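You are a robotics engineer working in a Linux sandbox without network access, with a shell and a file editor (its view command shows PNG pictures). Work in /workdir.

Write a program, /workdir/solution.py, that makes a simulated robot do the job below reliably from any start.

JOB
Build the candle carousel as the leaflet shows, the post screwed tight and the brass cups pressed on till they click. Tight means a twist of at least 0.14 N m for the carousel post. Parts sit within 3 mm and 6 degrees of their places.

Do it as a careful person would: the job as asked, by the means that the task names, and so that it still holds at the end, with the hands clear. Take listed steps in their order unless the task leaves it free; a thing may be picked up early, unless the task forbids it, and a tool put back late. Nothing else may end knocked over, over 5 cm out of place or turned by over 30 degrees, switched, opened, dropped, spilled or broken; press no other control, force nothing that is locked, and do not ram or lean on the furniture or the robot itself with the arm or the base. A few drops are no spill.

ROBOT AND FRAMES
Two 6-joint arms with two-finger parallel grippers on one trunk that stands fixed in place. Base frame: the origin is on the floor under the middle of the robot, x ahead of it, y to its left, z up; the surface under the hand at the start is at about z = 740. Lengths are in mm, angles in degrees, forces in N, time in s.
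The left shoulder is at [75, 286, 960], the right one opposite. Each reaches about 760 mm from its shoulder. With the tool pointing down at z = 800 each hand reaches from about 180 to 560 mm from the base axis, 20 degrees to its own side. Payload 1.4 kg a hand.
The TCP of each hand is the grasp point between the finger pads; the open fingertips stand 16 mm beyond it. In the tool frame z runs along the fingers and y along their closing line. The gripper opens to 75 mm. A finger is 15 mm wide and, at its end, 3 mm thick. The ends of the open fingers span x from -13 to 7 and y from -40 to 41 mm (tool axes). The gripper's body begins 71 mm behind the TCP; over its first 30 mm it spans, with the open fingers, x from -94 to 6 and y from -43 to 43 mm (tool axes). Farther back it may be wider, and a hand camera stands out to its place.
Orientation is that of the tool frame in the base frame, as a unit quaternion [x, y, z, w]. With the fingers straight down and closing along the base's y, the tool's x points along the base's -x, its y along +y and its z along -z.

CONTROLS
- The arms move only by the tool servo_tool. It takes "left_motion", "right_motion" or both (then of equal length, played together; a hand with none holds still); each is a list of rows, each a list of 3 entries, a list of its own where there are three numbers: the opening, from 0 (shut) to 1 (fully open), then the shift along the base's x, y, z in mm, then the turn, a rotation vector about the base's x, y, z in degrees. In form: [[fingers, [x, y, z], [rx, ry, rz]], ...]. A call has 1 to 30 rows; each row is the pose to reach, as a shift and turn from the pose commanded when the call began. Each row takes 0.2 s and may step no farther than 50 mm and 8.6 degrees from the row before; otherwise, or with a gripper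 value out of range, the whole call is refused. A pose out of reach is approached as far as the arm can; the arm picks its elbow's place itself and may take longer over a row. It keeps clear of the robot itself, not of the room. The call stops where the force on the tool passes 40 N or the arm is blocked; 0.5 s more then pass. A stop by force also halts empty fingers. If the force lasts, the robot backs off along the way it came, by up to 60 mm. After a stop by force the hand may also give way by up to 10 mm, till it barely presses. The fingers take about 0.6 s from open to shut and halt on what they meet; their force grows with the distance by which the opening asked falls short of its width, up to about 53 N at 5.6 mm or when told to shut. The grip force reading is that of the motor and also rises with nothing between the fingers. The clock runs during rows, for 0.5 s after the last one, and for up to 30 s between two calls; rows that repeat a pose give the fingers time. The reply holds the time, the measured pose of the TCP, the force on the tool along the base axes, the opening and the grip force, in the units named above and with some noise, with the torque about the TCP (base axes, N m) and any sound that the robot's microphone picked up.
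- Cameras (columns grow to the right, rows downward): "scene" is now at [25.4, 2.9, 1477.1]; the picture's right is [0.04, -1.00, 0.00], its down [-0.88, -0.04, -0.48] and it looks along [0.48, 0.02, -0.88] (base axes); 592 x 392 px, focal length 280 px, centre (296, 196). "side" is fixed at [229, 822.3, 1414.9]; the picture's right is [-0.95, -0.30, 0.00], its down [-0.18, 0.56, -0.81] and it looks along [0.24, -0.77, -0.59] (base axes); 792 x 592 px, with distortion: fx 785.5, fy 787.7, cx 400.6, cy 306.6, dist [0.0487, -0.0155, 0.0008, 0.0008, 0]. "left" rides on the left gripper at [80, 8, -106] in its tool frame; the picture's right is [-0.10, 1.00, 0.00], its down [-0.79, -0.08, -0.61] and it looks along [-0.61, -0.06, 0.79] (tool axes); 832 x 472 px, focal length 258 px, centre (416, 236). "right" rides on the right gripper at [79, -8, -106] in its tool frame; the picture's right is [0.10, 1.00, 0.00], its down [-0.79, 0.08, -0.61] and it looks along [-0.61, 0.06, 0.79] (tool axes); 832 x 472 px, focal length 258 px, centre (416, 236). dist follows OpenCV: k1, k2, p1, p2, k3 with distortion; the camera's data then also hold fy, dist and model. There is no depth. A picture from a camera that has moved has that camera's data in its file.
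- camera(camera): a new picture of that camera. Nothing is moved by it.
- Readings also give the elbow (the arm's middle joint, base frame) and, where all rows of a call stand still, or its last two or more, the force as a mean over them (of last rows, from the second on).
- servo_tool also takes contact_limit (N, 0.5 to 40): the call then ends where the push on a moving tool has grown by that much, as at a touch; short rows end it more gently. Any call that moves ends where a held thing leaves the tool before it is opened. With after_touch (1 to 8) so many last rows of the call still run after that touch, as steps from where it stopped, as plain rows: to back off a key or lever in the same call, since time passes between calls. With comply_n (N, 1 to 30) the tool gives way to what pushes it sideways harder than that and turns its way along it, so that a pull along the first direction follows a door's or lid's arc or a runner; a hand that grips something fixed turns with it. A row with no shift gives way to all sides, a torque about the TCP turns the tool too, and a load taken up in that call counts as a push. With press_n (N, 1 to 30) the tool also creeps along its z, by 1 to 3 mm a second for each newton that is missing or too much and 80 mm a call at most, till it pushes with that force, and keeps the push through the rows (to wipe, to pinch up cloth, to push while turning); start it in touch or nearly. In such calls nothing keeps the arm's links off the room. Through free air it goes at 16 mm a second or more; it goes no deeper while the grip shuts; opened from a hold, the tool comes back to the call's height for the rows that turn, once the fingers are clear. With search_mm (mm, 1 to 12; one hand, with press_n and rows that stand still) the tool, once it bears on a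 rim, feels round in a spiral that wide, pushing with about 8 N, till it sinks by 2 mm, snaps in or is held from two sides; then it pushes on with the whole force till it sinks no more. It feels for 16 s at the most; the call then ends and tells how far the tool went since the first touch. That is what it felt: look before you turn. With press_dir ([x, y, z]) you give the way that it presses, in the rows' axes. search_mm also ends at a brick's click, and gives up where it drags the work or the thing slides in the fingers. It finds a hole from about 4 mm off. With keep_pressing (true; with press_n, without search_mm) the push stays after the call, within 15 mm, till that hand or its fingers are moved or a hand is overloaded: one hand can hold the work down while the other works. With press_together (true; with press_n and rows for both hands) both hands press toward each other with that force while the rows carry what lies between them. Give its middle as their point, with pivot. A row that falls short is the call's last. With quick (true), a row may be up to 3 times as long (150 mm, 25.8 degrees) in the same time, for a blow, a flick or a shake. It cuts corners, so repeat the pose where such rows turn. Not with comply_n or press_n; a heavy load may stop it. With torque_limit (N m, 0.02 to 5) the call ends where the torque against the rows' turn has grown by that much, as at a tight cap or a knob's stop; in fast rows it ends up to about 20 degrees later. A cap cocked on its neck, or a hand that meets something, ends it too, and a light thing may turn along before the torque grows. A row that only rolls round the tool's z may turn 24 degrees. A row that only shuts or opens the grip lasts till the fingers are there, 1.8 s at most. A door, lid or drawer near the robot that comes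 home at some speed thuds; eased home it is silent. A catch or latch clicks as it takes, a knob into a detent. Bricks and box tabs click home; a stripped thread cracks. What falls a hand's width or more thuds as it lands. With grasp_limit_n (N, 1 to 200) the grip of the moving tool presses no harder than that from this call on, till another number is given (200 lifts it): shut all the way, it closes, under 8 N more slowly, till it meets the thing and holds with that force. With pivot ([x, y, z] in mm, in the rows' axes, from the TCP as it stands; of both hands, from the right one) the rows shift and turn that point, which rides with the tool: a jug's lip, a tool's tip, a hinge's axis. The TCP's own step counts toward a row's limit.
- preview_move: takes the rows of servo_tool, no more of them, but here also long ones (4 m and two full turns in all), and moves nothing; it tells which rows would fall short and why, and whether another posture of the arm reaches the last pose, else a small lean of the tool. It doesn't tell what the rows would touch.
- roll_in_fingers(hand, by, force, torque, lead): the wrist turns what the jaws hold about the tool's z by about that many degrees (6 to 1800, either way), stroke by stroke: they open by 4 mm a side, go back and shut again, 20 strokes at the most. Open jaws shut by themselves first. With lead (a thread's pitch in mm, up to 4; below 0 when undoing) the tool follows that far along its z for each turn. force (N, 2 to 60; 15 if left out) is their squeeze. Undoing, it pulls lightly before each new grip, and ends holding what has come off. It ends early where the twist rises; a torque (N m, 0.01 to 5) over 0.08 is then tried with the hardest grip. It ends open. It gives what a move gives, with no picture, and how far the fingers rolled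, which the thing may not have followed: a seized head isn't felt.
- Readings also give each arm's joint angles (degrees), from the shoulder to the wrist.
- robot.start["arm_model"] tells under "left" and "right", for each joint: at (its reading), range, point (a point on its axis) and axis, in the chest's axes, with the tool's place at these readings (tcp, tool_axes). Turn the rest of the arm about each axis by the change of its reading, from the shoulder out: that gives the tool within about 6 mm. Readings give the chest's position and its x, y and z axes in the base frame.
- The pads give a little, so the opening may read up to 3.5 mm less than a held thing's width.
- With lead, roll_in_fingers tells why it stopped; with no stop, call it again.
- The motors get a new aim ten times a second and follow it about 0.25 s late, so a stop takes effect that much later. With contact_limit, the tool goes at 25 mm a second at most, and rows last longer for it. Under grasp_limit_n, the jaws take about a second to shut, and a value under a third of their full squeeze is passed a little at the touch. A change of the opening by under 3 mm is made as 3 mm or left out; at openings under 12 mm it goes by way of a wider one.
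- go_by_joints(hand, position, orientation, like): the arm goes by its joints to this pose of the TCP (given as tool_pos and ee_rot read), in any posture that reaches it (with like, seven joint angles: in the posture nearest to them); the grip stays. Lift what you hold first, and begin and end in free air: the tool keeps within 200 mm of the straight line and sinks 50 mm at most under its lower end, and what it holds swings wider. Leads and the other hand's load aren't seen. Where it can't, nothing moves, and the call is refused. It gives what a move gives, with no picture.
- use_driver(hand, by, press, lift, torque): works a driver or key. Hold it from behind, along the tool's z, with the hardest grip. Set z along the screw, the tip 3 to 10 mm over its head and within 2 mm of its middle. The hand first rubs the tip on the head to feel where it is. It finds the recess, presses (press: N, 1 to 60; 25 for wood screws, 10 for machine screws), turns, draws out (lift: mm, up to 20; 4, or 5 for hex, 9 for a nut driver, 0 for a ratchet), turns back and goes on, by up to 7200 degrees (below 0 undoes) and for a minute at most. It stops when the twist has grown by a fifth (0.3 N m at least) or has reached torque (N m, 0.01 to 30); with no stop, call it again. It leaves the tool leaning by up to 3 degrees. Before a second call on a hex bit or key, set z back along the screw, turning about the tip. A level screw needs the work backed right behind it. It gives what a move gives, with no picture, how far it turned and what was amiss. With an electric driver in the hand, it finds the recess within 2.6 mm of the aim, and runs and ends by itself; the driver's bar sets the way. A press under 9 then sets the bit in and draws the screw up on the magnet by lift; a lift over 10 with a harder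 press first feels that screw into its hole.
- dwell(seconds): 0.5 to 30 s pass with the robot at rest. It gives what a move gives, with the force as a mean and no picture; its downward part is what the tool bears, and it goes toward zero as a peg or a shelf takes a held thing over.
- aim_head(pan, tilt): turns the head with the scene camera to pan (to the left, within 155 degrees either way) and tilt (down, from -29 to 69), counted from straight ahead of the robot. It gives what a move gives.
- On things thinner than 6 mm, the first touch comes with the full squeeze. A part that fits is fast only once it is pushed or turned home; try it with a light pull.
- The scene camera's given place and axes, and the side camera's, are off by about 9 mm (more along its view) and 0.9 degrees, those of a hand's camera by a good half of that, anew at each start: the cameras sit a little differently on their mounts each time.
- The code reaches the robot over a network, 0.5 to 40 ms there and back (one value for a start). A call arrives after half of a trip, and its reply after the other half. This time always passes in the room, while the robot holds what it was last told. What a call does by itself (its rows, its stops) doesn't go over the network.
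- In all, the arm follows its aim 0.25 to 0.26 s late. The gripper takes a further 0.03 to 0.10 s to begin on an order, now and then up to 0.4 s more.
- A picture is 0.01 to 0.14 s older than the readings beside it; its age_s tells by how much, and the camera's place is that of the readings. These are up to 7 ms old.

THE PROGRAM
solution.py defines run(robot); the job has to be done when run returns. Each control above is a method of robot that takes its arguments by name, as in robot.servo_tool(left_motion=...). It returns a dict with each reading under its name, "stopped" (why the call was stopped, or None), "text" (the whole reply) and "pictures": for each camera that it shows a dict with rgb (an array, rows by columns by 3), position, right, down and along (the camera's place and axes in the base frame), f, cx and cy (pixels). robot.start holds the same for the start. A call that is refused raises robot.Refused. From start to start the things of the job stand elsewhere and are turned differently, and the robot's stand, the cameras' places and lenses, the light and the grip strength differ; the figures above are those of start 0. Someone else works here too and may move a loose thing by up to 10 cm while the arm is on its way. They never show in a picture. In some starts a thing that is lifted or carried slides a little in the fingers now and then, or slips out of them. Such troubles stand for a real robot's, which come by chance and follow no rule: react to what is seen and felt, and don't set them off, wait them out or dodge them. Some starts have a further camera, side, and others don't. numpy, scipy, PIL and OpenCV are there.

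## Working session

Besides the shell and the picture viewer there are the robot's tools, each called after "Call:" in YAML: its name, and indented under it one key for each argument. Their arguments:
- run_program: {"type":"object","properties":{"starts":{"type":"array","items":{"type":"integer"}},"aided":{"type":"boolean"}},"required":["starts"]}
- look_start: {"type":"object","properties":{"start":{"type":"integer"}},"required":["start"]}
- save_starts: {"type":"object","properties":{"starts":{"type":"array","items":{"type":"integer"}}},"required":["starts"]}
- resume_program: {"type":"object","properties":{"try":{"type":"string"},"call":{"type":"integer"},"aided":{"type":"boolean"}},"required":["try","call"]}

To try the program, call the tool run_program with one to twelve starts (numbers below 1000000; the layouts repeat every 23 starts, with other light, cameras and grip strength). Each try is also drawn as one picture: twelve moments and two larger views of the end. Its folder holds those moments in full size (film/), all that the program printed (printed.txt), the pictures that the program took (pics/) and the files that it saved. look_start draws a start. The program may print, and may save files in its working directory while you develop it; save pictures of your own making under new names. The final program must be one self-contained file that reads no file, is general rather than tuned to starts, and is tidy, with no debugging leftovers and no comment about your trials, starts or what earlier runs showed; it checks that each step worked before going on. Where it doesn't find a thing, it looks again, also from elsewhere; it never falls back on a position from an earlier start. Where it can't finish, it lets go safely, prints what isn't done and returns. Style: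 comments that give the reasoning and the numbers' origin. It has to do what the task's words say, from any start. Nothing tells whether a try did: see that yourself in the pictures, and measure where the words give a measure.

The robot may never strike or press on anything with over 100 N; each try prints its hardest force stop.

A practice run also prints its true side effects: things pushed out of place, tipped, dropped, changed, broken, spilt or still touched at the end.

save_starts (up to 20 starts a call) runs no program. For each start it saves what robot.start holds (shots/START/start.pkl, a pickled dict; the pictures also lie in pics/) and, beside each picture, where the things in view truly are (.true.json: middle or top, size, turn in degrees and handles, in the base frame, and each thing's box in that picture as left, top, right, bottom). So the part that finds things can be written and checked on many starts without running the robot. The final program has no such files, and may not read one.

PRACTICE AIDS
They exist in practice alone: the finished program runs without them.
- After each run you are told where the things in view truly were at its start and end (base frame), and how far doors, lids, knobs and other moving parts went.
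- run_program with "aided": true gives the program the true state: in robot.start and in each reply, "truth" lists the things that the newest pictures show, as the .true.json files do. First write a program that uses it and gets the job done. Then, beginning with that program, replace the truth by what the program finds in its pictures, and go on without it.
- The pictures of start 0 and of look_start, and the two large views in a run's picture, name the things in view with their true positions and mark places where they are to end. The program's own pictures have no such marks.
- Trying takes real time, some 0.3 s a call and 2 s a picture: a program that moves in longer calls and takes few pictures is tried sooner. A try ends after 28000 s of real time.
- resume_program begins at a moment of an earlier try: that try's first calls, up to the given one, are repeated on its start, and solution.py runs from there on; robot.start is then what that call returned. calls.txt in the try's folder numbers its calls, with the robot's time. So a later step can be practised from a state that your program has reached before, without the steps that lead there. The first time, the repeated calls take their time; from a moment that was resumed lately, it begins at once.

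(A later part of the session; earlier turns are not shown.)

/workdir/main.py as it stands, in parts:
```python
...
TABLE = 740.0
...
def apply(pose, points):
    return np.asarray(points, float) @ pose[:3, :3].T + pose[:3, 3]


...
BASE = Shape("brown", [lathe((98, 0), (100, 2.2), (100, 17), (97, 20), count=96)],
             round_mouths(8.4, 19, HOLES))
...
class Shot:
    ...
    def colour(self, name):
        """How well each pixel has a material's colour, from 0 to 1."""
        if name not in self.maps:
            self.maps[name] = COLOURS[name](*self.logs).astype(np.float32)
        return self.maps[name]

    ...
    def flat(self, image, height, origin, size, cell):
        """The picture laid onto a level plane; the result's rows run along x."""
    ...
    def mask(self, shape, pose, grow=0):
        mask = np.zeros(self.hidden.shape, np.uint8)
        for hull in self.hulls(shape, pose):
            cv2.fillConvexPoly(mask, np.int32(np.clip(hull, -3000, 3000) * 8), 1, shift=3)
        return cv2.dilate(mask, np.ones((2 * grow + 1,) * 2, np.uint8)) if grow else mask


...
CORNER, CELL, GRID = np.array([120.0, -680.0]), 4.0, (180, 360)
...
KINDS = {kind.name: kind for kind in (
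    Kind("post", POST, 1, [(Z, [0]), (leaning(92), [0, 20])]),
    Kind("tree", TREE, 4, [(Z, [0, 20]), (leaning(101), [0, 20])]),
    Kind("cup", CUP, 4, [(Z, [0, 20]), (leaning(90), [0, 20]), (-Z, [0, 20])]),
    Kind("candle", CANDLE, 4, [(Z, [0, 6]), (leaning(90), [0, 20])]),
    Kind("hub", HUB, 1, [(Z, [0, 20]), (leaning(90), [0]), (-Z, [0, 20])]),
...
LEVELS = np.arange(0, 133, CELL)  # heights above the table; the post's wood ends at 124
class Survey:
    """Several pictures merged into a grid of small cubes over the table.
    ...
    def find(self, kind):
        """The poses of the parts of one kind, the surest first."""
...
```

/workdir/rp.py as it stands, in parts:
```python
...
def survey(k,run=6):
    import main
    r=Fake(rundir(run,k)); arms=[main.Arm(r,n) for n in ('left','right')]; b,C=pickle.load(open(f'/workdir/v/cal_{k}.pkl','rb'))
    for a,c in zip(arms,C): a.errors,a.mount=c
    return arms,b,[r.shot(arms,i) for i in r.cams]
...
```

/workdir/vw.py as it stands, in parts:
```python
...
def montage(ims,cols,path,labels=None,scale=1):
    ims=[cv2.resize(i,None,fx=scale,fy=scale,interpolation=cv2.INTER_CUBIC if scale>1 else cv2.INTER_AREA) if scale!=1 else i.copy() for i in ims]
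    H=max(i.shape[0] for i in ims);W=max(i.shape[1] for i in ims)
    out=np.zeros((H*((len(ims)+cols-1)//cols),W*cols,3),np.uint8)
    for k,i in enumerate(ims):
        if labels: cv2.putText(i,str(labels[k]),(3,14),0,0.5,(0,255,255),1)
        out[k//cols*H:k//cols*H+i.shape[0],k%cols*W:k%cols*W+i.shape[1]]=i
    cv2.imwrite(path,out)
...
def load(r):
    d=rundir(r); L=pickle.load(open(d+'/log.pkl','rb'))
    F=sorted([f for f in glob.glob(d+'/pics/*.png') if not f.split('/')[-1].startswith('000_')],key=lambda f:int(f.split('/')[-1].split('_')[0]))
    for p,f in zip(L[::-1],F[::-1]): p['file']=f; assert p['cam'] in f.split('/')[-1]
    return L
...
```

```bash
cd /workdir; cat src/c_vision.py src/d_arm.py
```

```text
# ---------------------------------------------------------------------------------------------
# Pictures
# ---------------------------------------------------------------------------------------------

TABLE_RGB = np.float32([95, 122, 150])  # every picture is balanced so that the table has this


def sample(image, uv):
    uv = np.asarray(uv, np.float32)
    return cv2.remap(image, uv[..., 0], uv[..., 1], cv2.INTER_LINEAR,
                     borderMode=cv2.BORDER_REPLICATE)


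class Shot:
    """A hand camera's picture, with the true pose of the camera as far as it is known."""

    def __init__(self, picture, eye):
        self.raw, self.eye = picture["rgb"], eye
        self.f = picture["f"]
        self.centre = np.array([picture["cx"], picture["cy"]]) - 0.5
        self.hidden = np.zeros(self.raw.shape[:2], np.float32)  # 1 where the gripper is
        self.maps = {}

    @cached_property
    def rgb(self):
        rgb = self.raw.astype(np.float32)
        some = rgb[::4, ::4].reshape(-1, 3)
        blue = some[(some[:, 2] > 1.35 * some[:, 0]) & (some[:, 2] > 1.1 * some[:, 1])
                    & (some[:, 2] > 80)]
        return rgb * (TABLE_RGB / np.median(blue, axis=0)) if len(blue) > 300 else rgb

    @cached_property
    def logs(self):
        """log(R/G), log(G/B), which shade hardly changes, and the log of the brightness."""
        r, g, b = cv2.split(np.log(cv2.GaussianBlur(self.rgb, (0, 0), 0.6) + 4))
        return r - g, g - b, np.maximum(np.maximum(r, g), b) - np.float32(np.log(154))

    def colour(self, name):
        """How well each pixel has a material's colour, from 0 to 1."""
        if name not in self.maps:
            self.maps[name] = COLOURS[name](*self.logs).astype(np.float32)
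        return self.maps[name]

    def project(self, points):
        p = (np.asarray(points, float) - self.eye[:3, 3]) @ self.eye[:3, :3]
        return p[..., :2] / np.maximum(p[..., 2:], 1.0) * self.f + self.centre

    def sees(self, uv):
        rows, columns = self.hidden.shape
        inside = (uv > 3).all(-1) & (uv[..., 0] < columns - 4) & (uv[..., 1] < rows - 4)
        return inside & (sample(self.hidden, uv[None])[0] < 0.5)

    def flat(self, image, height, origin, size, cell):
        """The picture laid onto a level plane; the result's rows run along x."""
        grid = np.array([[0, cell, origin[0]], [cell, 0, origin[1]], [0, 0, height], [0, 0, 1]])
        lens = np.array([[self.f, 0, self.centre[0]], [0, self.f, self.centre[1]], [0, 0, 1]])
        to_picture = lens @ inv(self.eye)[:3] @ grid
        flat = cv2.warpPerspective(image, to_picture, (size[1], size[0]),
                                   flags=cv2.INTER_LINEAR | cv2.WARP_INVERSE_MAP)
        depth = (to_picture[2, 0] * np.arange(size[1]) + to_picture[2, 2]
                 + to_picture[2, 1] * np.arange(size[0])[:, None])
        flat[depth < 20] = 0
        return flat

    def hulls(self, shape, pose):
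        return [cv2.convexHull(self.project(apply(pose, piece)).astype(np.float32))[:, 0]
                for piece in shape.pieces]

    def mask(self, shape, pose, grow=0):
        mask = np.zeros(self.hidden.shape, np.uint8)
        for hull in self.hulls(shape, pose):
            cv2.fillConvexPoly(mask, np.int32(np.clip(hull, -3000, 3000) * 8), 1, shift=3)
        return cv2.dilate(mask, np.ones((2 * grow + 1,) * 2, np.uint8)) if grow else mask


def hue(u, v):
    return np.degrees(np.arctan2(u, v))


# u = log(R/G), v = log(G/B), w = log brightness, as Shot.logs gives them. Typical (u, v), read
# off balanced pictures: table (-.25, -.21), base (.37, .28), post (.27, .40), vane (.11, .30),
# brass (.2, 1), red (1, 0), tree (-.6, .4), fingers and paper (0, 0).
COLOURS = {
    "table": lambda u, v, w: ramp(-u - v, 0.1, 0.3) * ramp(-v, 0.0, 0.1),
    "green": lambda u, v, w: ramp(np.minimum(-u, v + 0.1), 0.08, 0.25),
    "red": lambda u, v, w: ramp(u - 1.2 * np.maximum(v, 0), 0.28, 0.5),
    "brown": lambda u, v, w: (ramp(u + v, 0.1, 0.35) * ramp(hue(u, v), 36, 44)
                              * ramp(hue(u, v), 85, 72)),
    "beech": lambda u, v, w: (ramp(u + v, 0.3, 0.48) * ramp(hue(u, v), 45, 39)
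                              * ramp(hue(u, v), 20, 27) * ramp(v, 0.85, 0.65)),
    "birch": lambda u, v, w: (ramp(u + v, 0.12, 0.24) * ramp(hue(u, v), 38, 30)
                              * ramp(hue(u, v), -10, 5) * ramp(v, 0.7, 0.55)),
    "brass": lambda u, v, w: ramp(v - 0.8 * np.abs(u), 0.25, 0.45),
    "dark": lambda u, v, w: ramp(w, -0.35, -0.7) * ramp(np.hypot(u, v), 0.26, 0.14),
    "shade": lambda u, v, w: -1.6 * w,
}


def silhouette(shot, shape, pose, spacing=2.5):
    """Points on the outline of a union of convex pieces, and its outward normals there."""
    rings = []
    for piece in shape.pieces:
        uv = shot.project(apply(pose, piece))
        order = cv2.convexHull(uv.astype(np.float32), returnPoints=False)[:, 0]
        corners = uv[order]
        sides = np.roll(corners, -1, axis=0) - corners
        rings.append((piece[order], corners, unit(sides[:, ::-1] * [1, -1]), norm(sides)))
    points, normals = [], []
    for own, (piece, corners, outward, lengths) in enumerate(rings):
        ends = np.r_[0, np.cumsum(lengths)]
        along = np.arange(0.3, ends[-1], max(spacing, ends[-1] / 200))
        k = np.searchsorted(ends, along) - 1
        share = ((along - ends[k]) / lengths[k])[:, None]
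        on = piece[k] * (1 - share) + np.roll(piece, -1, axis=0)[k] * share
        beside = shot.project(apply(pose, on)) + 0.8 * outward[k]
        free = np.ones(len(k), bool)
        for other, (_, corners2, outward2, _) in enumerate(rings):
            if other != own:
                free &= (beside @ outward2.T - (corners2 * outward2).sum(1)).max(1) > 0
        points.append(on[free])
        normals.append(outward[k][free])
    return np.vstack(points), np.vstack(normals)


def mouth_edges(shot, shape, pose):
    """Points round the mouths of holes that face the camera, with normals out of the hole."""
    points, outward = shape.mouths
    world = apply(pose, points)
    facing = unit(shot.eye[:3, 3] - world) @ pose[:3, 2] > 0.25
    along = shot.project(apply(pose, points + 0.1 * np.cross(Z, outward))) - shot.project(world)
    return points[facing], unit(along[:, ::-1] * [-1, 1])[facing]


def seek(shot, uv, normals, colour, reach):
    """Along each normal, the place where a colour ends: offsets in pixels, and weights.

    The colour map only picks the edge. Its exact place is where the picture itself changes
    fastest, which does not depend on thresholds.
    """
    steps = np.arange(-reach - 3, reach + 3.1, 0.5)
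    lines = uv[:, None] + steps[:, None] * normals[:, None]
    beside = 0.8 * normals[:, None, ::-1] * [1, -1]
    rgb, amount = (sum(sample(image, lines + k * beside) for k in (-1, 0, 1)) / 3
                   for image in (shot.rgb, shot.colour(colour)))
    change = norm(ndimage.gaussian_filter1d(rgb, 1.3, axis=1, order=1)) * 2
    fall = ndimage.correlate1d(amount, np.array([1, 1, 1, 1, .5, 0, -.5, -1, -1, -1, -1]) / 4.5,
                               axis=1)
    peak = (change >= np.roll(change, 1, 1)) & (change > np.roll(change, -1, 1))
    merit = (np.clip(fall, 0, 1) * change / (change + 12) * peak * (np.abs(steps) <= reach)
             * np.exp(-0.5 * (steps / reach) ** 2))
    k, rows = np.clip(merit.argmax(1), 1, len(steps) - 2), np.arange(len(uv))
    before, at, after = change[rows, k - 1], change[rows, k], change[rows, k + 1]
    offset = steps[k] + 0.25 * (before - after) / np.minimum(before - 2 * at + after, -1e-6)
    weight = ramp(fall[rows, k], 0.1, 0.4) * ramp(at, 2.5, 10) * (merit[rows, k] > 0)
    return np.where(weight > 0, offset, 0), weight


def find_edges(shot, shape, pose, reach, covered=None):
    """A shape's edges in a picture: (points on the shape, normals, pixels found, weights)."""
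    sets = [(*silhouette(shot, shape, pose), shape.colour)] if shape.pieces else []
    if shape.mouths is not None:
        sets.append((*mouth_edges(shot, shape, pose), "shade"))
    found = [(np.zeros((0, 3)), np.zeros((0, 2)), np.zeros((0, 2)), np.zeros(0))]
    for points, normals, colour in sets:
        if not len(points):
            continue
        uv = shot.project(apply(pose, points))
        seen = shot.sees(uv)
        if covered is not None:
            seen &= sample(covered, uv[None])[0] == 0
        if seen.any():
            offset, weight = seek(shot, uv[seen], normals[seen], colour, reach)
            found.append((points[seen], normals[seen],
                          uv[seen] + offset[:, None] * normals[seen], weight))
    return [np.concatenate(column) for column in zip(*found)]


def edge_equations(shot, pose, edges, about):
    """How far the edges miss (pixels), and how a twist of the shape about a point changes it."""
    points, normals, pixels, _ = edges
    world = apply(pose, points)
    p = (world - shot.eye[:3, 3]) @ shot.eye[:3, :3]
    slope = np.c_[normals, -(normals * p[:, :2]).sum(1) / p[:, 2]] * shot.f / p[:, 2:]
    slope = slope @ shot.eye[:3, :3].T
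    miss = ((shot.project(world) - pixels) * normals).sum(1)
    return miss, np.c_[slope, np.radians(np.cross(world - about, slope))]


EDGE_NOISE = 0.7  # pixels; twice the scatter of one point, since neighbours err alike


class Fit:
    """A shape's pose in one or more pictures, found by pulling its edges onto theirs.

    `spread` tells how far the pose may be from `prior` (one sigma: three shifts of the shape's
    middle and three turns, along `axes`). `share` is the part of the edges in view that lie
    where they should, which tells whether the thing is there at all.
    """

    def __init__(self, shots, shape, prior, spread, reaches=(8, 5, 3, 2, 2), start=None,
                 axes=np.eye(3), covered=None):
        stiffness = np.kron(np.eye(2), axes[:3, :3]) / np.asarray(spread, float)
        stiffness = stiffness @ stiffness.T
        covered = covered or [None] * len(shots)
        pose = prior if start is None else start
        for reach in reaches:
            self.edges = [find_edges(s, shape, pose, reach, c) for s, c in zip(shots, covered)]
            strength = np.concatenate([e[3] for e in self.edges])
            for width in (reach / 2, reach / 3, reach / 4):
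                about = apply(pose, shape.middle)
                miss, slope = map(np.concatenate, zip(*(
                    edge_equations(s, pose, e, about) for s, e in zip(shots, self.edges))))
                weight = strength / (1 + (miss / width) ** 2) ** 2 / EDGE_NOISE ** 2
                self.information = slope.T * weight @ slope
                step = np.linalg.solve(
                    self.information + stiffness,
                    stiffness @ gap(prior, pose, shape.middle) - slope.T @ (weight * miss))
                pose = twist(step, about) @ pose
        self.pose = pose
        self.count = len(miss)
        self.share = ((np.abs(miss) < 1.1) & (strength > 0.2)).sum() / max(len(miss), 20)
        self.doubt = np.sqrt(np.diag(inv(self.information + stiffness)))


def best_turn(shots, shape, pose, period):
    """The pose turned about its own axis so that its holes lie on the darkest places."""
    points, outward = shape.mouths

    def darkness(turned):
        total = 0.0
        for shot in shots:
            inner, outer = (shot.project(apply(turned, points + k * outward)) for k in (-2.5, 3))
            contrast = np.diff(sample(shot.colour("shade"), np.array([outer, inner])), axis=0)[0]
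            total += np.clip(contrast, -1, 1) @ (shot.sees(inner) & shot.sees(outer))
        return total

    return max((pose @ turn(a * Z) for a in np.arange(-period / 2, period / 2, 2)), key=darkness)


# ---------------------------------------------------------------------------------------------
# Arms. Link lengths and joint ranges are those of robot.start["arm_model"]; a posture is the
# six joints that move. `side` is 1 for the left arm and -1 for the right.
# ---------------------------------------------------------------------------------------------

LINKS = np.array([[60, 0, 960], [20, 0, 0], [0, 0, 264.05], [245.05, 0, 60], [74, 0, 0],
                  [0, 0, 0]])
WRIST = np.array([-44.05, 0, -166.3])  # where the last two axes cross, in the tool frame
FLANGE = shift([166.3, 0, -44.05]) @ turn(90 * Y)
LOWEST = np.array([-148, -88, 20, -88, 2, -118.0])  # the elbow is straight at 13.8
HIGHEST = np.array([173, 118, 175, 88, 178, 118.0])
PLATFORM = np.array([160.0, 893.0])  # front edge (x) and top (z) of the slab that bears the arms


def joint_axes(side):
    return np.array([-side * Z, Y, Y, Y, side * Z, -side * X])


def link_poses(side, postures):
    """The poses of the six links and of the tool, for one posture or an array of them."""
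    angles = np.asarray(postures, float) - [0, 0, 90, 0, 90, 0]
    pose, poses = shift(300 * side * Y), []
    for k, axis in enumerate(joint_axes(side)):
        step = np.broadcast_to(shift(LINKS[k]), angles.shape[:-1] + (4, 4)).copy()
        step[..., :3, :3] = Rotation.from_rotvec(angles[..., k, None] * axis,
                                                 degrees=True).as_matrix()
        pose = pose @ step
        poses.append(pose)
    return np.stack(poses + [pose @ FLANGE], axis=-3)


def forward(side, postures):
    return link_poses(side, postures)[..., 6, :, :]


def joint_room(postures):
    return np.minimum(postures - LOWEST, HIGHEST - postures).min(-1)


def inverse(side, poses):
    """The elbow-up posture for each tool pose, and the degrees left to the nearest joint stop."""
    upper, lower = LINKS[2, 2], norm(LINKS[3])
    bend = np.arctan2(LINKS[3, 2], LINKS[3, 0])
    wrist = poses[..., :3, :3] @ WRIST + poses[..., :3, 3] - LINKS[0] - 300 * side * Y
    bearing = np.arctan2(wrist[..., 1], wrist[..., 0])
    cos, sin = np.cos(bearing), np.sin(bearing)
    ahead = cos[..., None] * poses[..., 0, :3] + sin[..., None] * poses[..., 1, :3]
    across = cos[..., None] * poses[..., 1, :3] - sin[..., None] * poses[..., 0, :3]
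    dip = np.arctan2(-poses[..., 2, 2], ahead[..., 2])
    out = norm(wrist[..., :2]) - LINKS[1, 0] - LINKS[4, 0] * np.cos(dip)
    up = wrist[..., 2] + LINKS[4, 0] * np.sin(dip)
    elbow = np.arccos(np.clip((out**2 + up**2 - upper**2 - lower**2) / (2 * upper * lower), -1, 1))
    shoulder = np.arctan2(out, up) - np.arctan2(lower * np.sin(elbow), upper + lower * np.cos(elbow))
    postures = np.degrees(np.stack([
        -side * bearing, shoulder, elbow + bend, dip - shoulder - elbow - bend + np.pi / 2,
        np.pi / 2 + side * np.arcsin(np.clip(across[..., 2], -1, 1)),
        -side * np.arctan2(across[..., 0], across[..., 1])], axis=-1))
    return postures, joint_room(postures)


def gravity_torques(side, postures):
    """N m on each joint, from rough masses (kg) at the middles of the links."""
    links = link_poses(side, postures)
    at = links[..., :3, 3]
    masses = [(1.4, (at[..., 1, :] + at[..., 2, :]) / 2), (1.0, (at[..., 2, :] + at[..., 3, :]) / 2),
              (0.45, (at[..., 3, :] + at[..., 4, :]) / 2),
              (0.4, (links[..., 6, :, :] @ [-44, 0, -146, 1])[..., :3]),
              (0.75, (links[..., 6, :, :] @ [-36, 0, -91, 1])[..., :3])]
    return np.stack([
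        sum((np.cross(centre - at[..., k, :], -9.81e-3 * mass * Z)
             * (links[..., k, :3, :3] @ axis)).sum(-1) for mass, centre in masses[max(k - 1, 0):])
        for k, axis in enumerate(joint_axes(side))], axis=-1)


def densify(postures, step):
    return np.vstack([np.linspace(a, b, int(np.abs(b - a).max() / step) + 2)[:-1]
                      for a, b in zip(postures, postures[1:])] + [postures[-1]])


def straight(start, goal, point=(0, 0, 0)):
    """Poses along the way on which a point of the tool goes straight; the start is left out."""
    step = gap(goal, start, point)
    count = int(max(norm(step[:3]) / 10, norm(step[3:]) / 4)) + 1
    return np.array([twist(step * k / count, apply(start, point)) @ start
                     for k in range(1, count + 1)])


def camera_pose(picture):
    pose = shift(picture["position"])
    u, _, v = np.linalg.svd(np.c_[picture["right"], picture["down"], picture["along"]])
    pose[:3, :3] = u @ v
    return pose


class Arm:
    """One arm. Poses are true poses unless they are called readings or aims; postures are
    always as the motors count them."""

    # What separates the readings from the truth: six joint offsets, each joint's sag in degrees
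    # per N m, and a twist of the arm's foot. Means and sigmas, from calibrating a dozen arms.
    TYPICAL = np.array([0, 0.5, -0.5, 0, 0, 0, 0, 0.03, 0.03, 0.4, 0.6, 0, 0, 0, 0, 0, -1.2, 0])
    DOUBT = np.array([0.6, 1, 1, 2.5, 2.5, 2.5, 0.01, 0.03, 0.05, 0.25, 0.3, 0.01,
                      12, 6, 6, 0.3, 0.4, 0.01])

    def __init__(self, robot, name):
        self.robot, self.name = robot, name
        self.side = 1 if name == "left" else -1
        self.shoulder = LINKS[0] + 300 * self.side * Y
        self.errors = self.TYPICAL
        self.opening = 75.0
        self.note(robot.start)
        self.aim = self.reading
        self.given_mount = inv(self.reading) @ camera_pose(robot.start["pictures"][name])
        self.mount = self.given_mount

    def note(self, reply):
        self.reply = reply
        self.reading = shift(reply[self.name + "_tool_pos"])
        self.reading[:3, :3] = Rotation.from_quat(reply[self.name + "_ee_rot"]).as_matrix()
        self.width = reply[self.name + "_gripper_width"]
        self.force = np.array(reply[self.name + "_contact_force"])
        self.moment = np.array(reply[self.name + "_moment"])

    def joint_errors(self, postures):
        return self.errors[:6] + self.errors[6:12] * gravity_torques(self.side, postures)

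    def links(self, postures):
        return (twist(self.errors[12:], self.shoulder)
                @ link_poses(self.side, postures + self.joint_errors(postures)))

    def tool(self, postures):
        return self.links(postures)[..., 6, :, :]

    def true(self, readings):
        return self.tool(inverse(self.side, readings)[0])

    def solve(self, poses):
        """Postures for tool poses, and the degrees that each leaves to the nearest joint stop."""
        joints = inverse(self.side, inv(twist(self.errors[12:], self.shoulder)) @ poses)[0]
        postures = joints - self.joint_errors(joints - self.errors[:6])
        return postures, joint_room(postures)

    @property
    def pose(self):
        return self.true(self.reading)

    @property
    def posture(self):
        return inverse(self.side, self.reading)[0]

    def look(self):
        picture = self.robot.camera(camera=self.name)["pictures"][self.name]
        self.reading = camera_pose(picture) @ inv(self.given_mount)
        shot = Shot(picture, np.eye(4))
        shot.arm, shot.reading, shot.width = self, self.reading, self.width
        return self.place(shot)

    def place(self, shot):
        """Gives one of this arm's pictures its pose and its blind area, by the calibration."""
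        shot.tool = self.true(shot.reading)
        shot.eye = shot.tool @ self.mount
        shot.hidden = shot.mask(gripper(shot.width), shot.tool, 2).astype(np.float32)
        return shot

    def send(self, aims, **options):
        """Commands rows of poses as the motors read them; returns why it stopped, if it did."""
        for first in range(0, len(aims), 30):
            batch = aims[first:first + 30]
            rows = [[self.opening / 75, *gap(aim, self.aim).reshape(2, 3).tolist()]
                    for aim in batch]
            self.note(self.robot.servo_tool(**{self.name + "_motion": rows}, **options))
            self.aim = self.reading if self.reply["stopped"] else batch[-1]
            if self.reply["stopped"]:
                return self.reply["stopped"]
        return None

    def follow(self, postures, pace=40.0, **options):
        """Goes through postures, at up to `pace` mm and 8 degrees a row."""
        corners = np.vstack([inverse(self.side, self.aim)[0], postures])
        fine = densify(corners, 0.5)
        poses = forward(self.side, fine)
        rows = np.r_[0, np.cumsum(np.maximum(
            norm(np.diff(poses[:, :3, 3], axis=0)) / pace,
            norm(rotvec(poses[1:] @ inv(poses[:-1]))) / 8))]
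        marks = np.linspace(0, rows[-1], int(rows[-1]) + 2)[1:]
        return self.send(forward(self.side, np.column_stack(
            [np.interp(marks, rows, joint) for joint in fine.T])), **options)

    def move(self, goal, pace=20.0, **options):
        return self.follow(self.solve(straight(self.pose, goal))[0], pace, **options)

    def settle(self, goal, within=(0.5, 0.5, 1.5), tries=4):
        """Friction leaves the hand a few mm off its aim, so the aim is moved by what is missing."""
        for _ in range(tries):
            miss = gap(goal, self.pose)
            if (np.abs(miss[:3]) < within).all() and norm(miss[3:]) < 1:
                return
            miss = np.clip(0.8 * miss, -4, 4)
            if self.send([twist(miss, self.aim[:3, 3]) @ self.aim]):
                return

    def grip(self, opening, force=200):
        self.opening = opening
        self.send([self.aim] * 2, grasp_limit_n=force)
```

```bash
cd /workdir; cat src/e_calibrate.py src/f_parts.py; cat solution.py; cat rp.py rec.py vw.py truth.py
```

```text
# ---------------------------------------------------------------------------------------------
# Calibration
# ---------------------------------------------------------------------------------------------

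# The part of the table that the arms can reach, as a grid.
CORNER, CELL, GRID = np.array([120.0, -680.0]), 4.0, (180, 360)
RIM = Shape("brown", BASE.pieces)


def find_mount(arm, shots):
    """Where the camera truly sits on the hand, from how the open fingers show in it."""
    views = [Shot({"rgb": s.raw, "f": s.f, "cx": s.centre[0] + 0.5, "cy": s.centre[1] + 0.5},
                  arm.given_mount) for s in shots]
    for view in views:
        view.hidden[int(view.centre[1] + 0.21 * view.f):] = 1  # the sliders begin here
    fit = Fit(views, fingers(shots[0].width), np.eye(4), [4, 4, 5, 0.35, 0.35, 0.35],
              (14, 10, 7, 5, 4, 3, 2))
    if fit.share < 0.4:
        raise Trouble(f"the {arm.name} camera does not show the fingers")
    arm.mount = inv(fit.pose) @ arm.given_mount


def spot_base(shots):
    """The base anywhere on the table: the one brown disc that is 200 mm wide."""
    seen = sum(s.flat(1 - s.hidden, TABLE + 15, CORNER, GRID, CELL) for s in shots)
    brown = sum(s.flat((s.colour("brown") - s.colour("table")) * (1 - s.hidden), TABLE + 15,
                       CORNER, GRID, CELL) for s in shots) / (seen + 0.01)
    radius = np.hypot(*np.mgrid[-30:31, -30:31]) * CELL
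    disc = np.float32(radius < 95) - ((radius > 105) & (radius < 120))
    score = cv2.filter2D(brown, -1, disc, borderType=cv2.BORDER_CONSTANT)
    return shift([*(CORNER + CELL * np.array(np.unravel_index(score.argmax(), GRID))), TABLE])


def fit_base(shot, guess, spread, reaches):
    """The base in one picture, whichever way it is turned; None if it isn't clearly there."""
    rim = Fit([shot], RIM, guess, spread, reaches)
    if rim.share < 0.3:
        return None
    fit = Fit([shot], BASE, best_turn([shot], BASE, rim.pose, 90), [10, 10, 10, 3, 3, 5],
              (4, 3, 2, 2))
    return fit if fit.share > 0.55 and fit.count > 110 else None


def calibrate(arms, shots):
    """Finds the joint errors that make all pictures agree on one base, lying on the table."""
    sightings = [(s, fit_base(s, spot_base([s]), [20, 20, 20, 3, 3, 0.1], (16, 11, 7, 5, 3)))
                 for s in shots]
    sightings = [(s, fit) for s, fit in sightings if fit]
    if not sightings:
        raise Trouble("the base is not in sight")
    middle = np.median([fit.pose[:2, 3] for _, fit in sightings], axis=0)
    turns = np.radians([4 * heading(fit.pose[:, 0]) for _, fit in sightings])
    base = shift([*middle, TABLE]) @ turn(np.angle(np.exp(1j * turns).sum(), deg=True) / 4 * Z)
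    for _ in range(2):
        base = adjust_arms(arms, sightings, base)
        sightings = [(s, fit_base(s.arm.place(s), base, [5, 5, 5, 1, 1, 0.1], (6, 4, 3)))
                     for s in shots]
        sightings = [(s, fit) for s, fit in sightings if fit]
    for arm in arms:
        if sum(s.arm is arm and norm(fit.pose[:3, 3] - base[:3, 3]) < 6
               for s, fit in sightings) < 4:
            raise Trouble(f"too few pictures of the {arm.name} hand agree on the base")
    return base


def adjust_arms(arms, sightings, base):
    """One least-squares round over both arms' errors and the base's place and turn."""
    groups = []
    for arm in arms:
        own = [(s, fit) for s, fit in sightings if s.arm is arm]
        if own:
            # The holes repeat every 90 degrees. Backlash adds about 0.6 mm and 0.15 degrees
            # to what a picture leaves open.
            seen = [inv(s.tool) @ fit.pose @ turn(90 * Z * round(
                heading((inv(fit.pose) @ base)[:, 0]) / 90)) for s, fit in own]
            scales = [np.linalg.cholesky(inv(inv(fit.information + 1e-3 * np.eye(6))
                                             + np.diag([0.6**2] * 3 + [0.15**2] * 3))).T
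                      for _, fit in own]
            groups.append((arm, np.array([s.reading for s, _ in own]), np.array(seen),
                           np.array(scales)))

    def moved(x):
        return twist([x[0], x[1], 0, 0, 0, x[2]], base[:3, 3]) @ base

    def misses(x):
        target, result = moved(x), []
        for (arm, readings, seen, scales), scaled in zip(groups, np.split(x[3:], len(groups))):
            arm.errors = Arm.TYPICAL + scaled * Arm.DOUBT
            found = arm.true(readings) @ seen
            miss = np.c_[(found - target)[:, :3] @ [*BASE.middle, 1], rotvec(found @ inv(target))]
            # In the middle of the workspace the fingertips are within a few mm of their reading.
            middle = tool_pose([400, 150 * arm.side, 800])
            result += [np.einsum("nij,nj->ni", scales, miss).ravel(), scaled,
                       gap(arm.true(middle), middle)[:3] / 3]
        return np.concatenate(result)

    x = np.zeros(3 + len(Arm.DOUBT) * len(groups))
    for loss in ("soft_l1", "cauchy"):
        x = least_squares(misses, x, loss=loss, f_scale=2.5, max_nfev=20).x
    misses(x)
    return moved(x)


# ---------------------------------------------------------------------------------------------
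# The kinds of parts, and finding them
# ---------------------------------------------------------------------------------------------

def leaning(angle):
    """Which way is up, in a round part's frame, when its axis leans by this much."""
    return apply(turn(angle * Y), Z)


class Kind:
    """`rests` are the ways a part can lie: which way is up in its frame, and the heights of
    its lowest point above the table (on a rack or on the base it is not 0). They are the faces
    of the part's hull that have its centre of mass above them."""

    def __init__(self, name, shape, count, rests):
        self.name, self.shape, self.count, self.rests = name, shape, count, rests
        self.round = shape is not VANE

    def resting(self, up, yaw=0.0, place=(0, 0), height=0.0):
        """The pose in which the part rests with its middle over a place."""
        up = unit(np.array(up, float))
        pose = turn(yaw * Z) @ turn(swing(up, Z) if up[2] > -0.999 else 180 * X)
        return shift([*(place - apply(pose, self.shape.middle)[:2]),
                      TABLE + height - apply(pose, self.shape.corners)[:, 2].min()]) @ pose


ON_SIDE, BLADE_FLAT = (0.106, -0.982, 0.159), (-0.16, -0.54, 0.83)  # the usual rests of a vane
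KINDS = {kind.name: kind for kind in (
    Kind("post", POST, 1, [(Z, [0]), (leaning(92), [0, 20])]),
    Kind("tree", TREE, 4, [(Z, [0, 20]), (leaning(101), [0, 20])]),
    Kind("cup", CUP, 4, [(Z, [0, 20]), (leaning(90), [0, 20]), (-Z, [0, 20])]),
    Kind("candle", CANDLE, 4, [(Z, [0, 6]), (leaning(90), [0, 20])]),
    Kind("hub", HUB, 1, [(Z, [0, 20]), (leaning(90), [0]), (-Z, [0, 20])]),
    Kind("vane", VANE, 6, [(ON_SIDE, [0, 20]), (BLADE_FLAT, [0, 10, 20]), ((-0.05, 0, 1), [11]),
                           ((0.132, 0.991, 0), [0]), ((-0.1, 0.5, -0.86), [0, 20])]))}
LEVELS = np.arange(0, 133, CELL)  # heights above the table; the post's wood ends at 124


class Survey:
    """Several pictures merged into a grid of small cubes over the table.

    For each colour a cube holds the pictures' vote, from 1 (all show that colour there) to -1
    (all show bare table behind it). Any other colour may be something in the way, so it counts
    only a third against.
    """

    def __init__(self, shots):
        self.shots = shots
        names = ["table", "brown", "beech", "green", "brass", "red", "birch"]
        sums = np.zeros((len(LEVELS), *GRID, len(names) + 1), np.float32)
        cells = CORNER + CELL * np.moveaxis(np.indices(GRID), 0, -1)
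        self.bare = np.zeros(GRID, np.float32)
        for shot in shots:
            seen = 1 - shot.hidden
            layers = np.dstack([shot.colour(name) * seen for name in names] + [seen])
            nearness = np.float32(200**2 / (200**2 + norm(cells - shot.eye[:2, 3]) ** 2))
            for k, level in enumerate(LEVELS):
                flat = np.dstack([shot.flat(layers[..., c:c + 4].copy(), TABLE + level, CORNER,
                                            GRID, CELL) for c in (0, 4)])
                sums[k] += flat * nearness[..., None]
                if k == 0:
                    self.bare += flat[..., 0] * nearness
        self.shares = dict(zip(names, np.moveaxis(sums[..., :-1] / (sums[..., -1:] + 0.05), -1, 0)))

    def votes(self, colour):
        own, table = self.shares[colour], self.shares["table"]
        return own - table - (1 - own - table) / 3

    def guesses(self, kind):
        """Resting poses in which a kind's shape covers its colour and little else, best first."""
        votes = self.votes(kind.shape.colour)
        seeds = np.argwhere(votes[:12].max(0) > 0.25)
        votes = np.pad(votes, ((0, 30), (30, 30), (30, 30)), constant_values=-1)
        strides = np.array([votes.shape[2], 1, votes[0].size])
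        anchors = (seeds + 30) @ strides[:2]
        guesses = []
        for rest, (up, heights) in enumerate(kind.rests):
            yaws = [0] if kind.round and abs(up[2]) > 0.99 else range(0, 360, 8)
            poses = [kind.resting(up, yaw, height=h) for h in heights for yaw in yaws]
            scores = np.zeros((len(poses), len(seeds)))
            for score, pose in zip(scores, poses):
                for points, sign in ((kind.shape.core, 1), (kind.shape.halo, -1)):
                    cubes = np.rint((apply(pose, points) - TABLE * Z) / CELL).astype(int)
                    cubes = cubes[cubes[:, 2] >= 0]
                    score += sign * votes.ravel()[anchors[:, None] + cubes @ strides].mean(1)
            best, left = scores.argmax(0), scores.max(0)
            for _ in range(kind.count + 4):
                if not len(left) or left.max() < 0.45:
                    break
                k = left.argmax()
                guesses.append((left[k], shift([*(CORNER + CELL * seeds[k]), 0]) @ poses[best[k]]))
                left[norm(seeds - seeds[k]) * CELL < 20] = 0
        return sorted(guesses, key=lambda guess: -guess[0])

    def confirm(self, kind, pose):
        """Fits a guess to the pictures that show it best; returns the pose and how well it fits."""
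        core = apply(pose, kind.shape.core)
        showing = [(s.sees(s.project(core)).mean() - norm(s.eye[:3, 3] - core[0]) / 1000, k)
                   for k, s in enumerate(self.shots) if s.sees(s.project(core)).mean() > 0.7]
        shots = [self.shots[k] for _, k in sorted(showing, reverse=True)[:4]]
        if not shots:
            return pose, 0.0
        lean = 1 if kind.round and tilt(pose) < 1 else 6
        pose = Fit(shots, kind.shape, pose, [4, 4, 3, lean, lean, 6], (5, 3, 2)).pose
        shares = sorted(Fit([s], kind.shape, pose, [1.5, 1.5, 1.5, 1, 1, 1], (3, 2)).share
                        for s in shots)
        return pose, np.mean(shares[-3:])

    def find(self, kind):
        """The poses of the parts of one kind, the surest first."""
        checked = []
        for score, pose in self.guesses(kind):
            rivals = [c for c in checked if overlap(kind, pose, c[1])]
            if not rivals or max(c[2] for c in rivals) < score + 0.3:
                pose, share = self.confirm(kind, pose)
                checked.append((score + 2 * share, pose, score, share))
        found = []
        for merit, pose, score, share in sorted(checked, key=lambda c: -c[0]):
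            if not any(overlap(kind, pose, other[0]) for other in found):
                found.append((pose, score, share))
        return found


def overlap(kind, pose, other):
    return (kind.shape.distance(apply(inv(other) @ pose, kind.shape.core)) < 4).mean() > 0.25
import sys; sys.path.insert(0,'/workdir')
from main import *
from rec import Rec
import pickle
def base_views(arm,centre,count):
    poses=[]
    for yaw,pitch,roll,side,up in itertools.product(range(-120,121,20),(0,15,30),(-25,0,25),(-.6,0,.6),(.25,.5)):
        pose=tool_pose([0,0,935],yaw,pitch,roll); eye=pose@arm.mount; ray=eye[:3,:3]@[side,-up,1]
        if ray[2]>-.6*norm(ray): continue
        pose[:2,3]=centre[:2]-(eye[:3,3]+ray*(760-eye[2,3])/ray[2])[:2]
        if 270<pose[0,3]<560 and pose[1,3]*arm.side>-150: poses.append(pose)
    Q,room=inverse(arm.side,np.array(poses)); Q=Q[room>8]; W=np.array([1,1,1,1,1,.4])
    ch=[np.abs((Q-Q.mean(0))*W).sum(1).argmax()]
    while len(ch)<count: ch.append(norm((Q[:,None]-Q[ch])*W).min(1).argmax())
    return Q[sorted(ch,key=lambda k:Q[k,5])]
def run(robot):
  robot=Rec(robot); F=[]
  try:
    c=np.array([t for t in robot.start['truth'] if 'base' in t['name']][0]['centre'])
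    arms=[Arm(robot,n) for n in ('left','right')]
    def go(a,q):
        st=a.follow(q); F.append((a.name,'far',a.aim,a.reading,a.force))
        if st: print(st)
    def via(a,q):
        mid=forward(a.side,np.linspace(a.posture,q,9)[1:-1]); mid[:,2,3]=np.maximum(mid[:,2,3],935); Q,room=inverse(a.side,mid); go(a,np.vstack([Q[room>0],q]))
    park=lambda a:inverse(a.side,tool_pose([230,430*a.side,980],25*a.side,5))[0]
    for a in arms: via(a,park(a))
    for a in arms:
        s=a.side
        for p,yaw,pitch in [((260,380,965),0,-8),((260,170,965),0,-8),((290,20,945),-70,0),((470,100,940),-25,10),((500,330,940),0,10),((430,400,940),-80,0),((380,100,940),55,0)]:
            via(a,inverse(s,tool_pose(np.multiply(p,[1,s,1]),yaw*s,pitch))[0]); a.look()
        for q in base_views(a,c,5)[::-1]: via(a,q); a.look()
        if s<0:
            via(a,inverse(s,tool_pose([450,-100,930],20,20))[0])
            for d in (X,Y,Z):
                for k in (1,1,1,2,2,-1,-1,-1,-2,-2,-2,4,-4): a.send([shift(d*k)@a.aim]); F.append((a.name,'step',a.aim,a.reading,a.force))
            a.send([a.aim]*10); F.append((a.name,'wait',a.aim,a.reading,a.force))
        via(a,park(a))
  finally: robot.save(); pickle.dump(F,open('F.pkl','wb'))
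"development only: loads recorded runs"
import pickle,glob,cv2,numpy as np,os
np.set_printoptions(precision=2,suppress=True,linewidth=190)
def rundir(r,k): return f'/workdir/runs/{int(r):03d}_start{k}'
class Fake:
    def __init__(s,d):
        s.d=d; s.log=pickle.load(open(d+'/rec.pkl','rb')); s.files=sorted(glob.glob(d+'/pics/*.png'),key=lambda f:int(os.path.basename(f).split('_')[0])); s.start=s.log[0][2]
        for c,p in s.start['pictures'].items():
            f=[f for f in s.files if f.endswith('_'+c+'.png')]
            if f: p['rgb']=cv2.imread(f[0])[...,::-1]
        s.cams=[i for i,l in enumerate(s.log) if l[0]=='camera']; s.file=dict(zip(s.cams[::-1],s.files[::-1]))
    def camera(s,camera):
        r=s.log[s.at][2]; p=dict(r['pictures'][camera]); p['rgb']=np.ascontiguousarray(cv2.imread(s.file[s.at])[...,::-1]); return dict(r,pictures={camera:p})
    def shot(s,arms,i):
        s.at=i; a=[a for a in arms if a.name==s.log[i][1]['camera']][0]
        a.note([l[2] for l in s.log[:i] if 'clock' in l[2] and a.name+'_tool_pos' in l[2]][-1]); sh=a.look(); sh.index=i; return sh
def survey(k,run=6):
    import main
    r=Fake(rundir(run,k)); arms=[main.Arm(r,n) for n in ('left','right')]; b,C=pickle.load(open(f'/workdir/v/cal_{k}.pkl','rb'))
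    for a,c in zip(arms,C): a.errors,a.mount=c
    return arms,b,[r.shot(arms,i) for i in r.cams]
PAL=dict(table=(120,60,0),green=(0,255,0),red=(0,0,255),brown=(30,60,120),beech=(255,0,255),birch=(255,255,255),brass=(0,255,255))
def classes(s): return np.uint8(np.clip(sum(s.colour(c)[...,None]*np.array(v) for c,v in PAL.items()),0,255))
"development only: records every call"
import pickle,numpy as np
class Rec:
    def __init__(s,robot): s.r=robot; s.start=robot.start; s.Refused=robot.Refused; s.log=[('start',{},s.strip(robot.start))]
    def strip(s,r):
        r=dict(r)
        if 'pictures' in r: r['pictures']={c:{k:v for k,v in p.items() if k!='rgb'} for c,p in r['pictures'].items()}
        return r
    def __getattr__(s,n):
        def call(**k):
            r=getattr(s.r,n)(**k); s.log.append((n,k,s.strip(r))); return r
        return call
    def save(s): pickle.dump(s.log,open('rec.pkl','wb'))
import cv2,numpy as np,glob,pickle,json,sys
def montage(ims,cols,path,labels=None,scale=1):
    ims=[cv2.resize(i,None,fx=scale,fy=scale,interpolation=cv2.INTER_CUBIC if scale>1 else cv2.INTER_AREA) if scale!=1 else i.copy() for i in ims]
    H=max(i.shape[0] for i in ims);W=max(i.shape[1] for i in ims)
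    out=np.zeros((H*((len(ims)+cols-1)//cols),W*cols,3),np.uint8)
    for k,i in enumerate(ims):
        if labels: cv2.putText(i,str(labels[k]),(3,14),0,0.5,(0,255,255),1)
        out[k//cols*H:k//cols*H+i.shape[0],k%cols*W:k%cols*W+i.shape[1]]=i
    cv2.imwrite(path,out)
def rundir(r): return sorted(glob.glob(f'/workdir/runs/{int(r):03d}_*'))[0]
def load(r):
    d=rundir(r); L=pickle.load(open(d+'/log.pkl','rb'))
    F=sorted([f for f in glob.glob(d+'/pics/*.png') if not f.split('/')[-1].startswith('000_')],key=lambda f:int(f.split('/')[-1].split('_')[0]))
    for p,f in zip(L[::-1],F[::-1]): p['file']=f; assert p['cam'] in f.split('/')[-1]
    return L
def bgr(p): return cv2.imread(p['file'])
def camof(p): return np.array(p['position'],float),np.array([p['right'],p['down'],p['along']],float).T
def proj(p,X,cam=None):
    c,C=cam or camof(p); x=(np.atleast_2d(X)-c)@C
    return x[:,:2]/x[:,2:]*p['f']+[p['cx']-.5,p['cy']-.5]
def rect(p,im,cen,half,res,cam=None):
    g=np.arange(-half,half,res); X,Y=np.meshgrid(g,g)
    P=np.stack([cen[0]-Y,cen[1]-X,cen[2]+0*X],-1).reshape(-1,3)
    uv=proj(p,P,cam).reshape(len(g),len(g),2).astype(np.float32)
    return cv2.remap(im,uv[...,0],uv[...,1],cv2.INTER_CUBIC)
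import json,glob
def truth(i):
    seen={}
    for f in glob.glob(f'/workdir/shots/{i}/pics/*.true.json'):
        d=json.load(open(f))
        for k,v in d.items():
            if isinstance(v,list):
                for t in v:
                    seen[(t['name'],tuple(t.get('centre',t.get('top',[]))))]=t
    return sorted(seen.values(),key=lambda t:t['name'])
```

View /workdir/start0/pics/000_side.png

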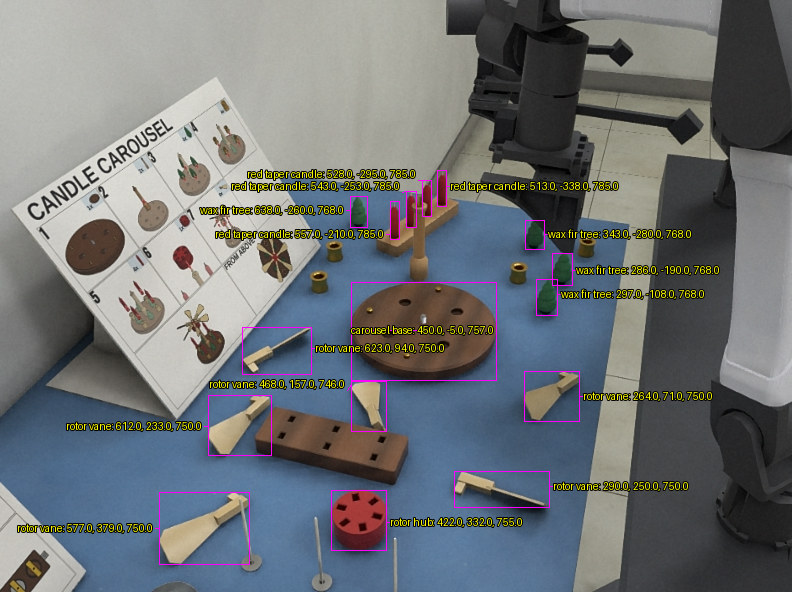

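```bash
cd /workdir; ls runs runs/005_start0 runs/006_start3; ls v | head -80; cat t3.py; cat build.py
```

```text
runs:
003_start0
004_start0
005_start0
006_start0
006_start12
006_start19
006_start3
006_start4
006_start8

runs/005_start0:
calls.txt
film
film.png
log.pkl
pics
printed.txt
solution.py

runs/006_start3:
F.pkl
calls.txt
film
film.png
pics
printed.txt
rec.pkl
solution.py
a.png
b.png
cal0.pkl
cal_0.pkl
cal_12.pkl
cal_19.pkl
cal_3.pkl
cal_4.pkl
cal_8.pkl
out4.pkl
poses4.pkl
poses4b.pkl
poses4c.pkl
scene0.png
scene1.png
side0.png
side1.png
sight.pkl
from main import *
import main,rp,pickle
D=pickle.load(open('v/sight.pkl','rb'))
def fk2(side,Q,geo):
    ang=Q-[0,0,90,0,90,0]; pose=shift(300*side*Y)
    for k,ax in enumerate(joint_axes(side)):
        st=np.broadcast_to(np.eye(4),(len(Q),4,4)).copy(); st[:,:3,:3]=Rotation.from_rotvec(ang[:,k,None]*ax,degrees=True).as_matrix(); pose=pose@shift(LINKS[k])@twist(geo[k],np.zeros(3))@st
    return pose@FLANGE
sig=np.r_[Arm.DOUBT,[.02]*6,[.2]*6,[15,15,8,1.5,1.5,.01],np.tile([1,1,1,.2,.2,.2],5),[1,1,1,.5,.5,.5],[.3]*6]
groups=dict(gain=range(12,18),dir=range(18,24),foot=range(24,30),geo=range(30,60),cam=range(60,66),play=range(66,72))
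tests=[('foot','dir','cam')]
print(tests); tot=[]; XS={}
for k,side,T,Q,Dq,seen,I in D:
    Ls=np.array([np.linalg.cholesky(inv(inv(i+1e-3*np.eye(6))+np.diag([.6**2]*3+[.15**2]*3))).T for i in I]); G=gravity_torques(side,Q)
    def res(y,idx):
        x=np.zeros(72); x[idx]=y[3:]*sig[idx]; e=Arm.TYPICAL+x[:12]
        f=fk2(side,Q+e[:6]+e[6:]*G+x[12:18]*(Q-Q.mean(0))+x[18:24]*Dq+x[66:72]*np.tanh(G/.05),x[24:60].reshape(6,6))@twist(x[60:66],np.array([80,0,-106]))@seen; t=twist([y[0]*.3,y[1]*.3,0,0,0,y[2]*.3],T[:3,3])@T
        m=np.c_[(f-t)[:,:3]@[0,0,10,1],rotvec(f@inv(t))]; return np.r_[np.einsum('nij,nj->ni',Ls,m).ravel(),y]
    o=[]
    for t in tests:
        idx=list(range(12))+[i for g in t for i in groups[g]]; S=least_squares(res,np.zeros(3+len(idx)),args=(idx,),loss='soft_l1',f_scale=2); o.append(S.cost); XS.setdefault(t,[]).append(np.delete((S.x[3:]*sig[idx])[7:],[4,10]))
    x=np.zeros(72); x[idx]=S.x[3:]*sig[idx]; e=Arm.TYPICAL+x[:12]; P=np.array([tool_pose([a,b*side,800]) for a,b in ((400,150),(400,0),(400,300),(300,150),(480,150))]); q=inverse(side,P)[0]
    f=fk2(side,q+e[:6]+e[6:]*gravity_torques(side,q),x[24:60].reshape(6,6)); print(k,side,np.round(o),np.round((f-P)[:,:3,3]).ravel().astype(int),e[:6],x[24:29]); tot.append(o)
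import glob,sys
src=''.join(open(f).read() for f in sorted(glob.glob('/workdir/src/*.py')))
open('/workdir/main.py','w').write(src)
```

```bash
cd /workdir; head -8 runs/006_start3/calls.txt | cut -c1-200; python - <<'E'
import re
s=open('src/f_parts.py').read()
s=s.replace('''        self.bare = np.zeros(GRID, np.float32)
''','').replace('''                if k == 0:
                    self.bare += flat[..., 0] * nearness
''','')
open('src/f_parts.py','w').write(s)
E
cat > src/g_world.py <<'E'


# ---------------------------------------------------------------------------------------------
# What stands on the table, and how much room it leaves
# ---------------------------------------------------------------------------------------------

def clutter_heights(shots, known):
    """How high each cell of the table is covered by things that are not parts.

    A cube is empty if pictures show bare table behind it, and nothing floats. Pixels that show
    known parts say nothing either way.
    """
    sums = np.zeros((len(LEVELS), *GRID, 3), np.float32)
    for shot in shots:
        seen = (1 - shot.hidden) * (sum(shot.mask(shape, pose, 4) for shape, pose in known) == 0)
        wood = np.maximum(shot.colour("brown"), shot.colour("beech"))
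        layers = np.dstack([seen, shot.colour("table") * seen, wood * seen]).astype(np.float32)
        for k, level in enumerate(LEVELS):
            sums[k] += shot.flat(layers, TABLE + level, CORNER, GRID, CELL)
    seen, table, wood = np.moveaxis(sums, -1, 0)
    solid = table < 0.3 + 0.1 * seen
    solid[0] = ndimage.binary_opening(solid[0] & (seen[0] > 0.9), np.ones((2, 2)))
    heights = np.cumprod(solid, axis=0).sum(0) * CELL
    blobs, count = ndimage.label(solid[0])
    for blob in (blobs == k + 1 for k in range(count)):
        if wood[0][blob].sum() > 0.5 * seen[0][blob].sum() and blob.sum() < 1000:
            heights[blob] = np.minimum(heights[blob], 24)  # the racks are 20 mm high
        elif blob.sum() < 40:
            heights[blob] = 92  # a small foot may bear a wire that is too thin to carve
    return heights
E
python build.py; cat > t.py <<'E'
from main import *
import rp,vw,pickle,time,sys
ims=[]
for k in (0,3,4,8,12,19):
    arms,base,shots=rp.survey(k)
    import os
    if not os.path.exists(f'v/parts_{k}.pkl'):
        S=Survey(shots); P={n:[f for f in S.find(kind)] for n,kind in KINDS.items()}; pickle.dump(P,open(f'v/parts_{k}.pkl','wb'))
    P=pickle.load(open(f'v/parts_{k}.pkl','rb'))
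    known=[(BASE,base)]+[(KINDS[n].shape,f[0]) for n in P for f in P[n][:KINDS[n].count]]
    t=time.time(); H=clutter_heights(shots,known); print(time.time()-t)
    im=cv2.applyColorMap(np.uint8(H*1.8),cv2.COLORMAP_TURBO); im[H==0]=0
    for sh,p in known:
        for pc in sh.pieces: cv2.polylines(im,[cv2.convexHull(np.int32(((apply(p,pc)[:,:2]-CORNER)/CELL)[:,::-1]))],True,(255,255,255))
    ims.append(im[::-1,::-1].copy())
vw.montage(ims,2,'v/a.png',scale=2)
E
export OMP_NUM_THREADS=1; time python t.py
```

```text
1 3.0 s servo_tool
2 4.5 s servo_tool
3 5.9 s servo_tool
4 5.9 s camera
5 7.6 s servo_tool
6 7.6 s camera
7 9.9 s servo_tool
8 9.9 s camera
2.3214662075042725
1.719158411026001
1.7914750576019287
1.78733491897583
2.041517972946167
1.8022937774658203
real	1m51.517s
user	1m48.829s
sys	0m2.352s
```

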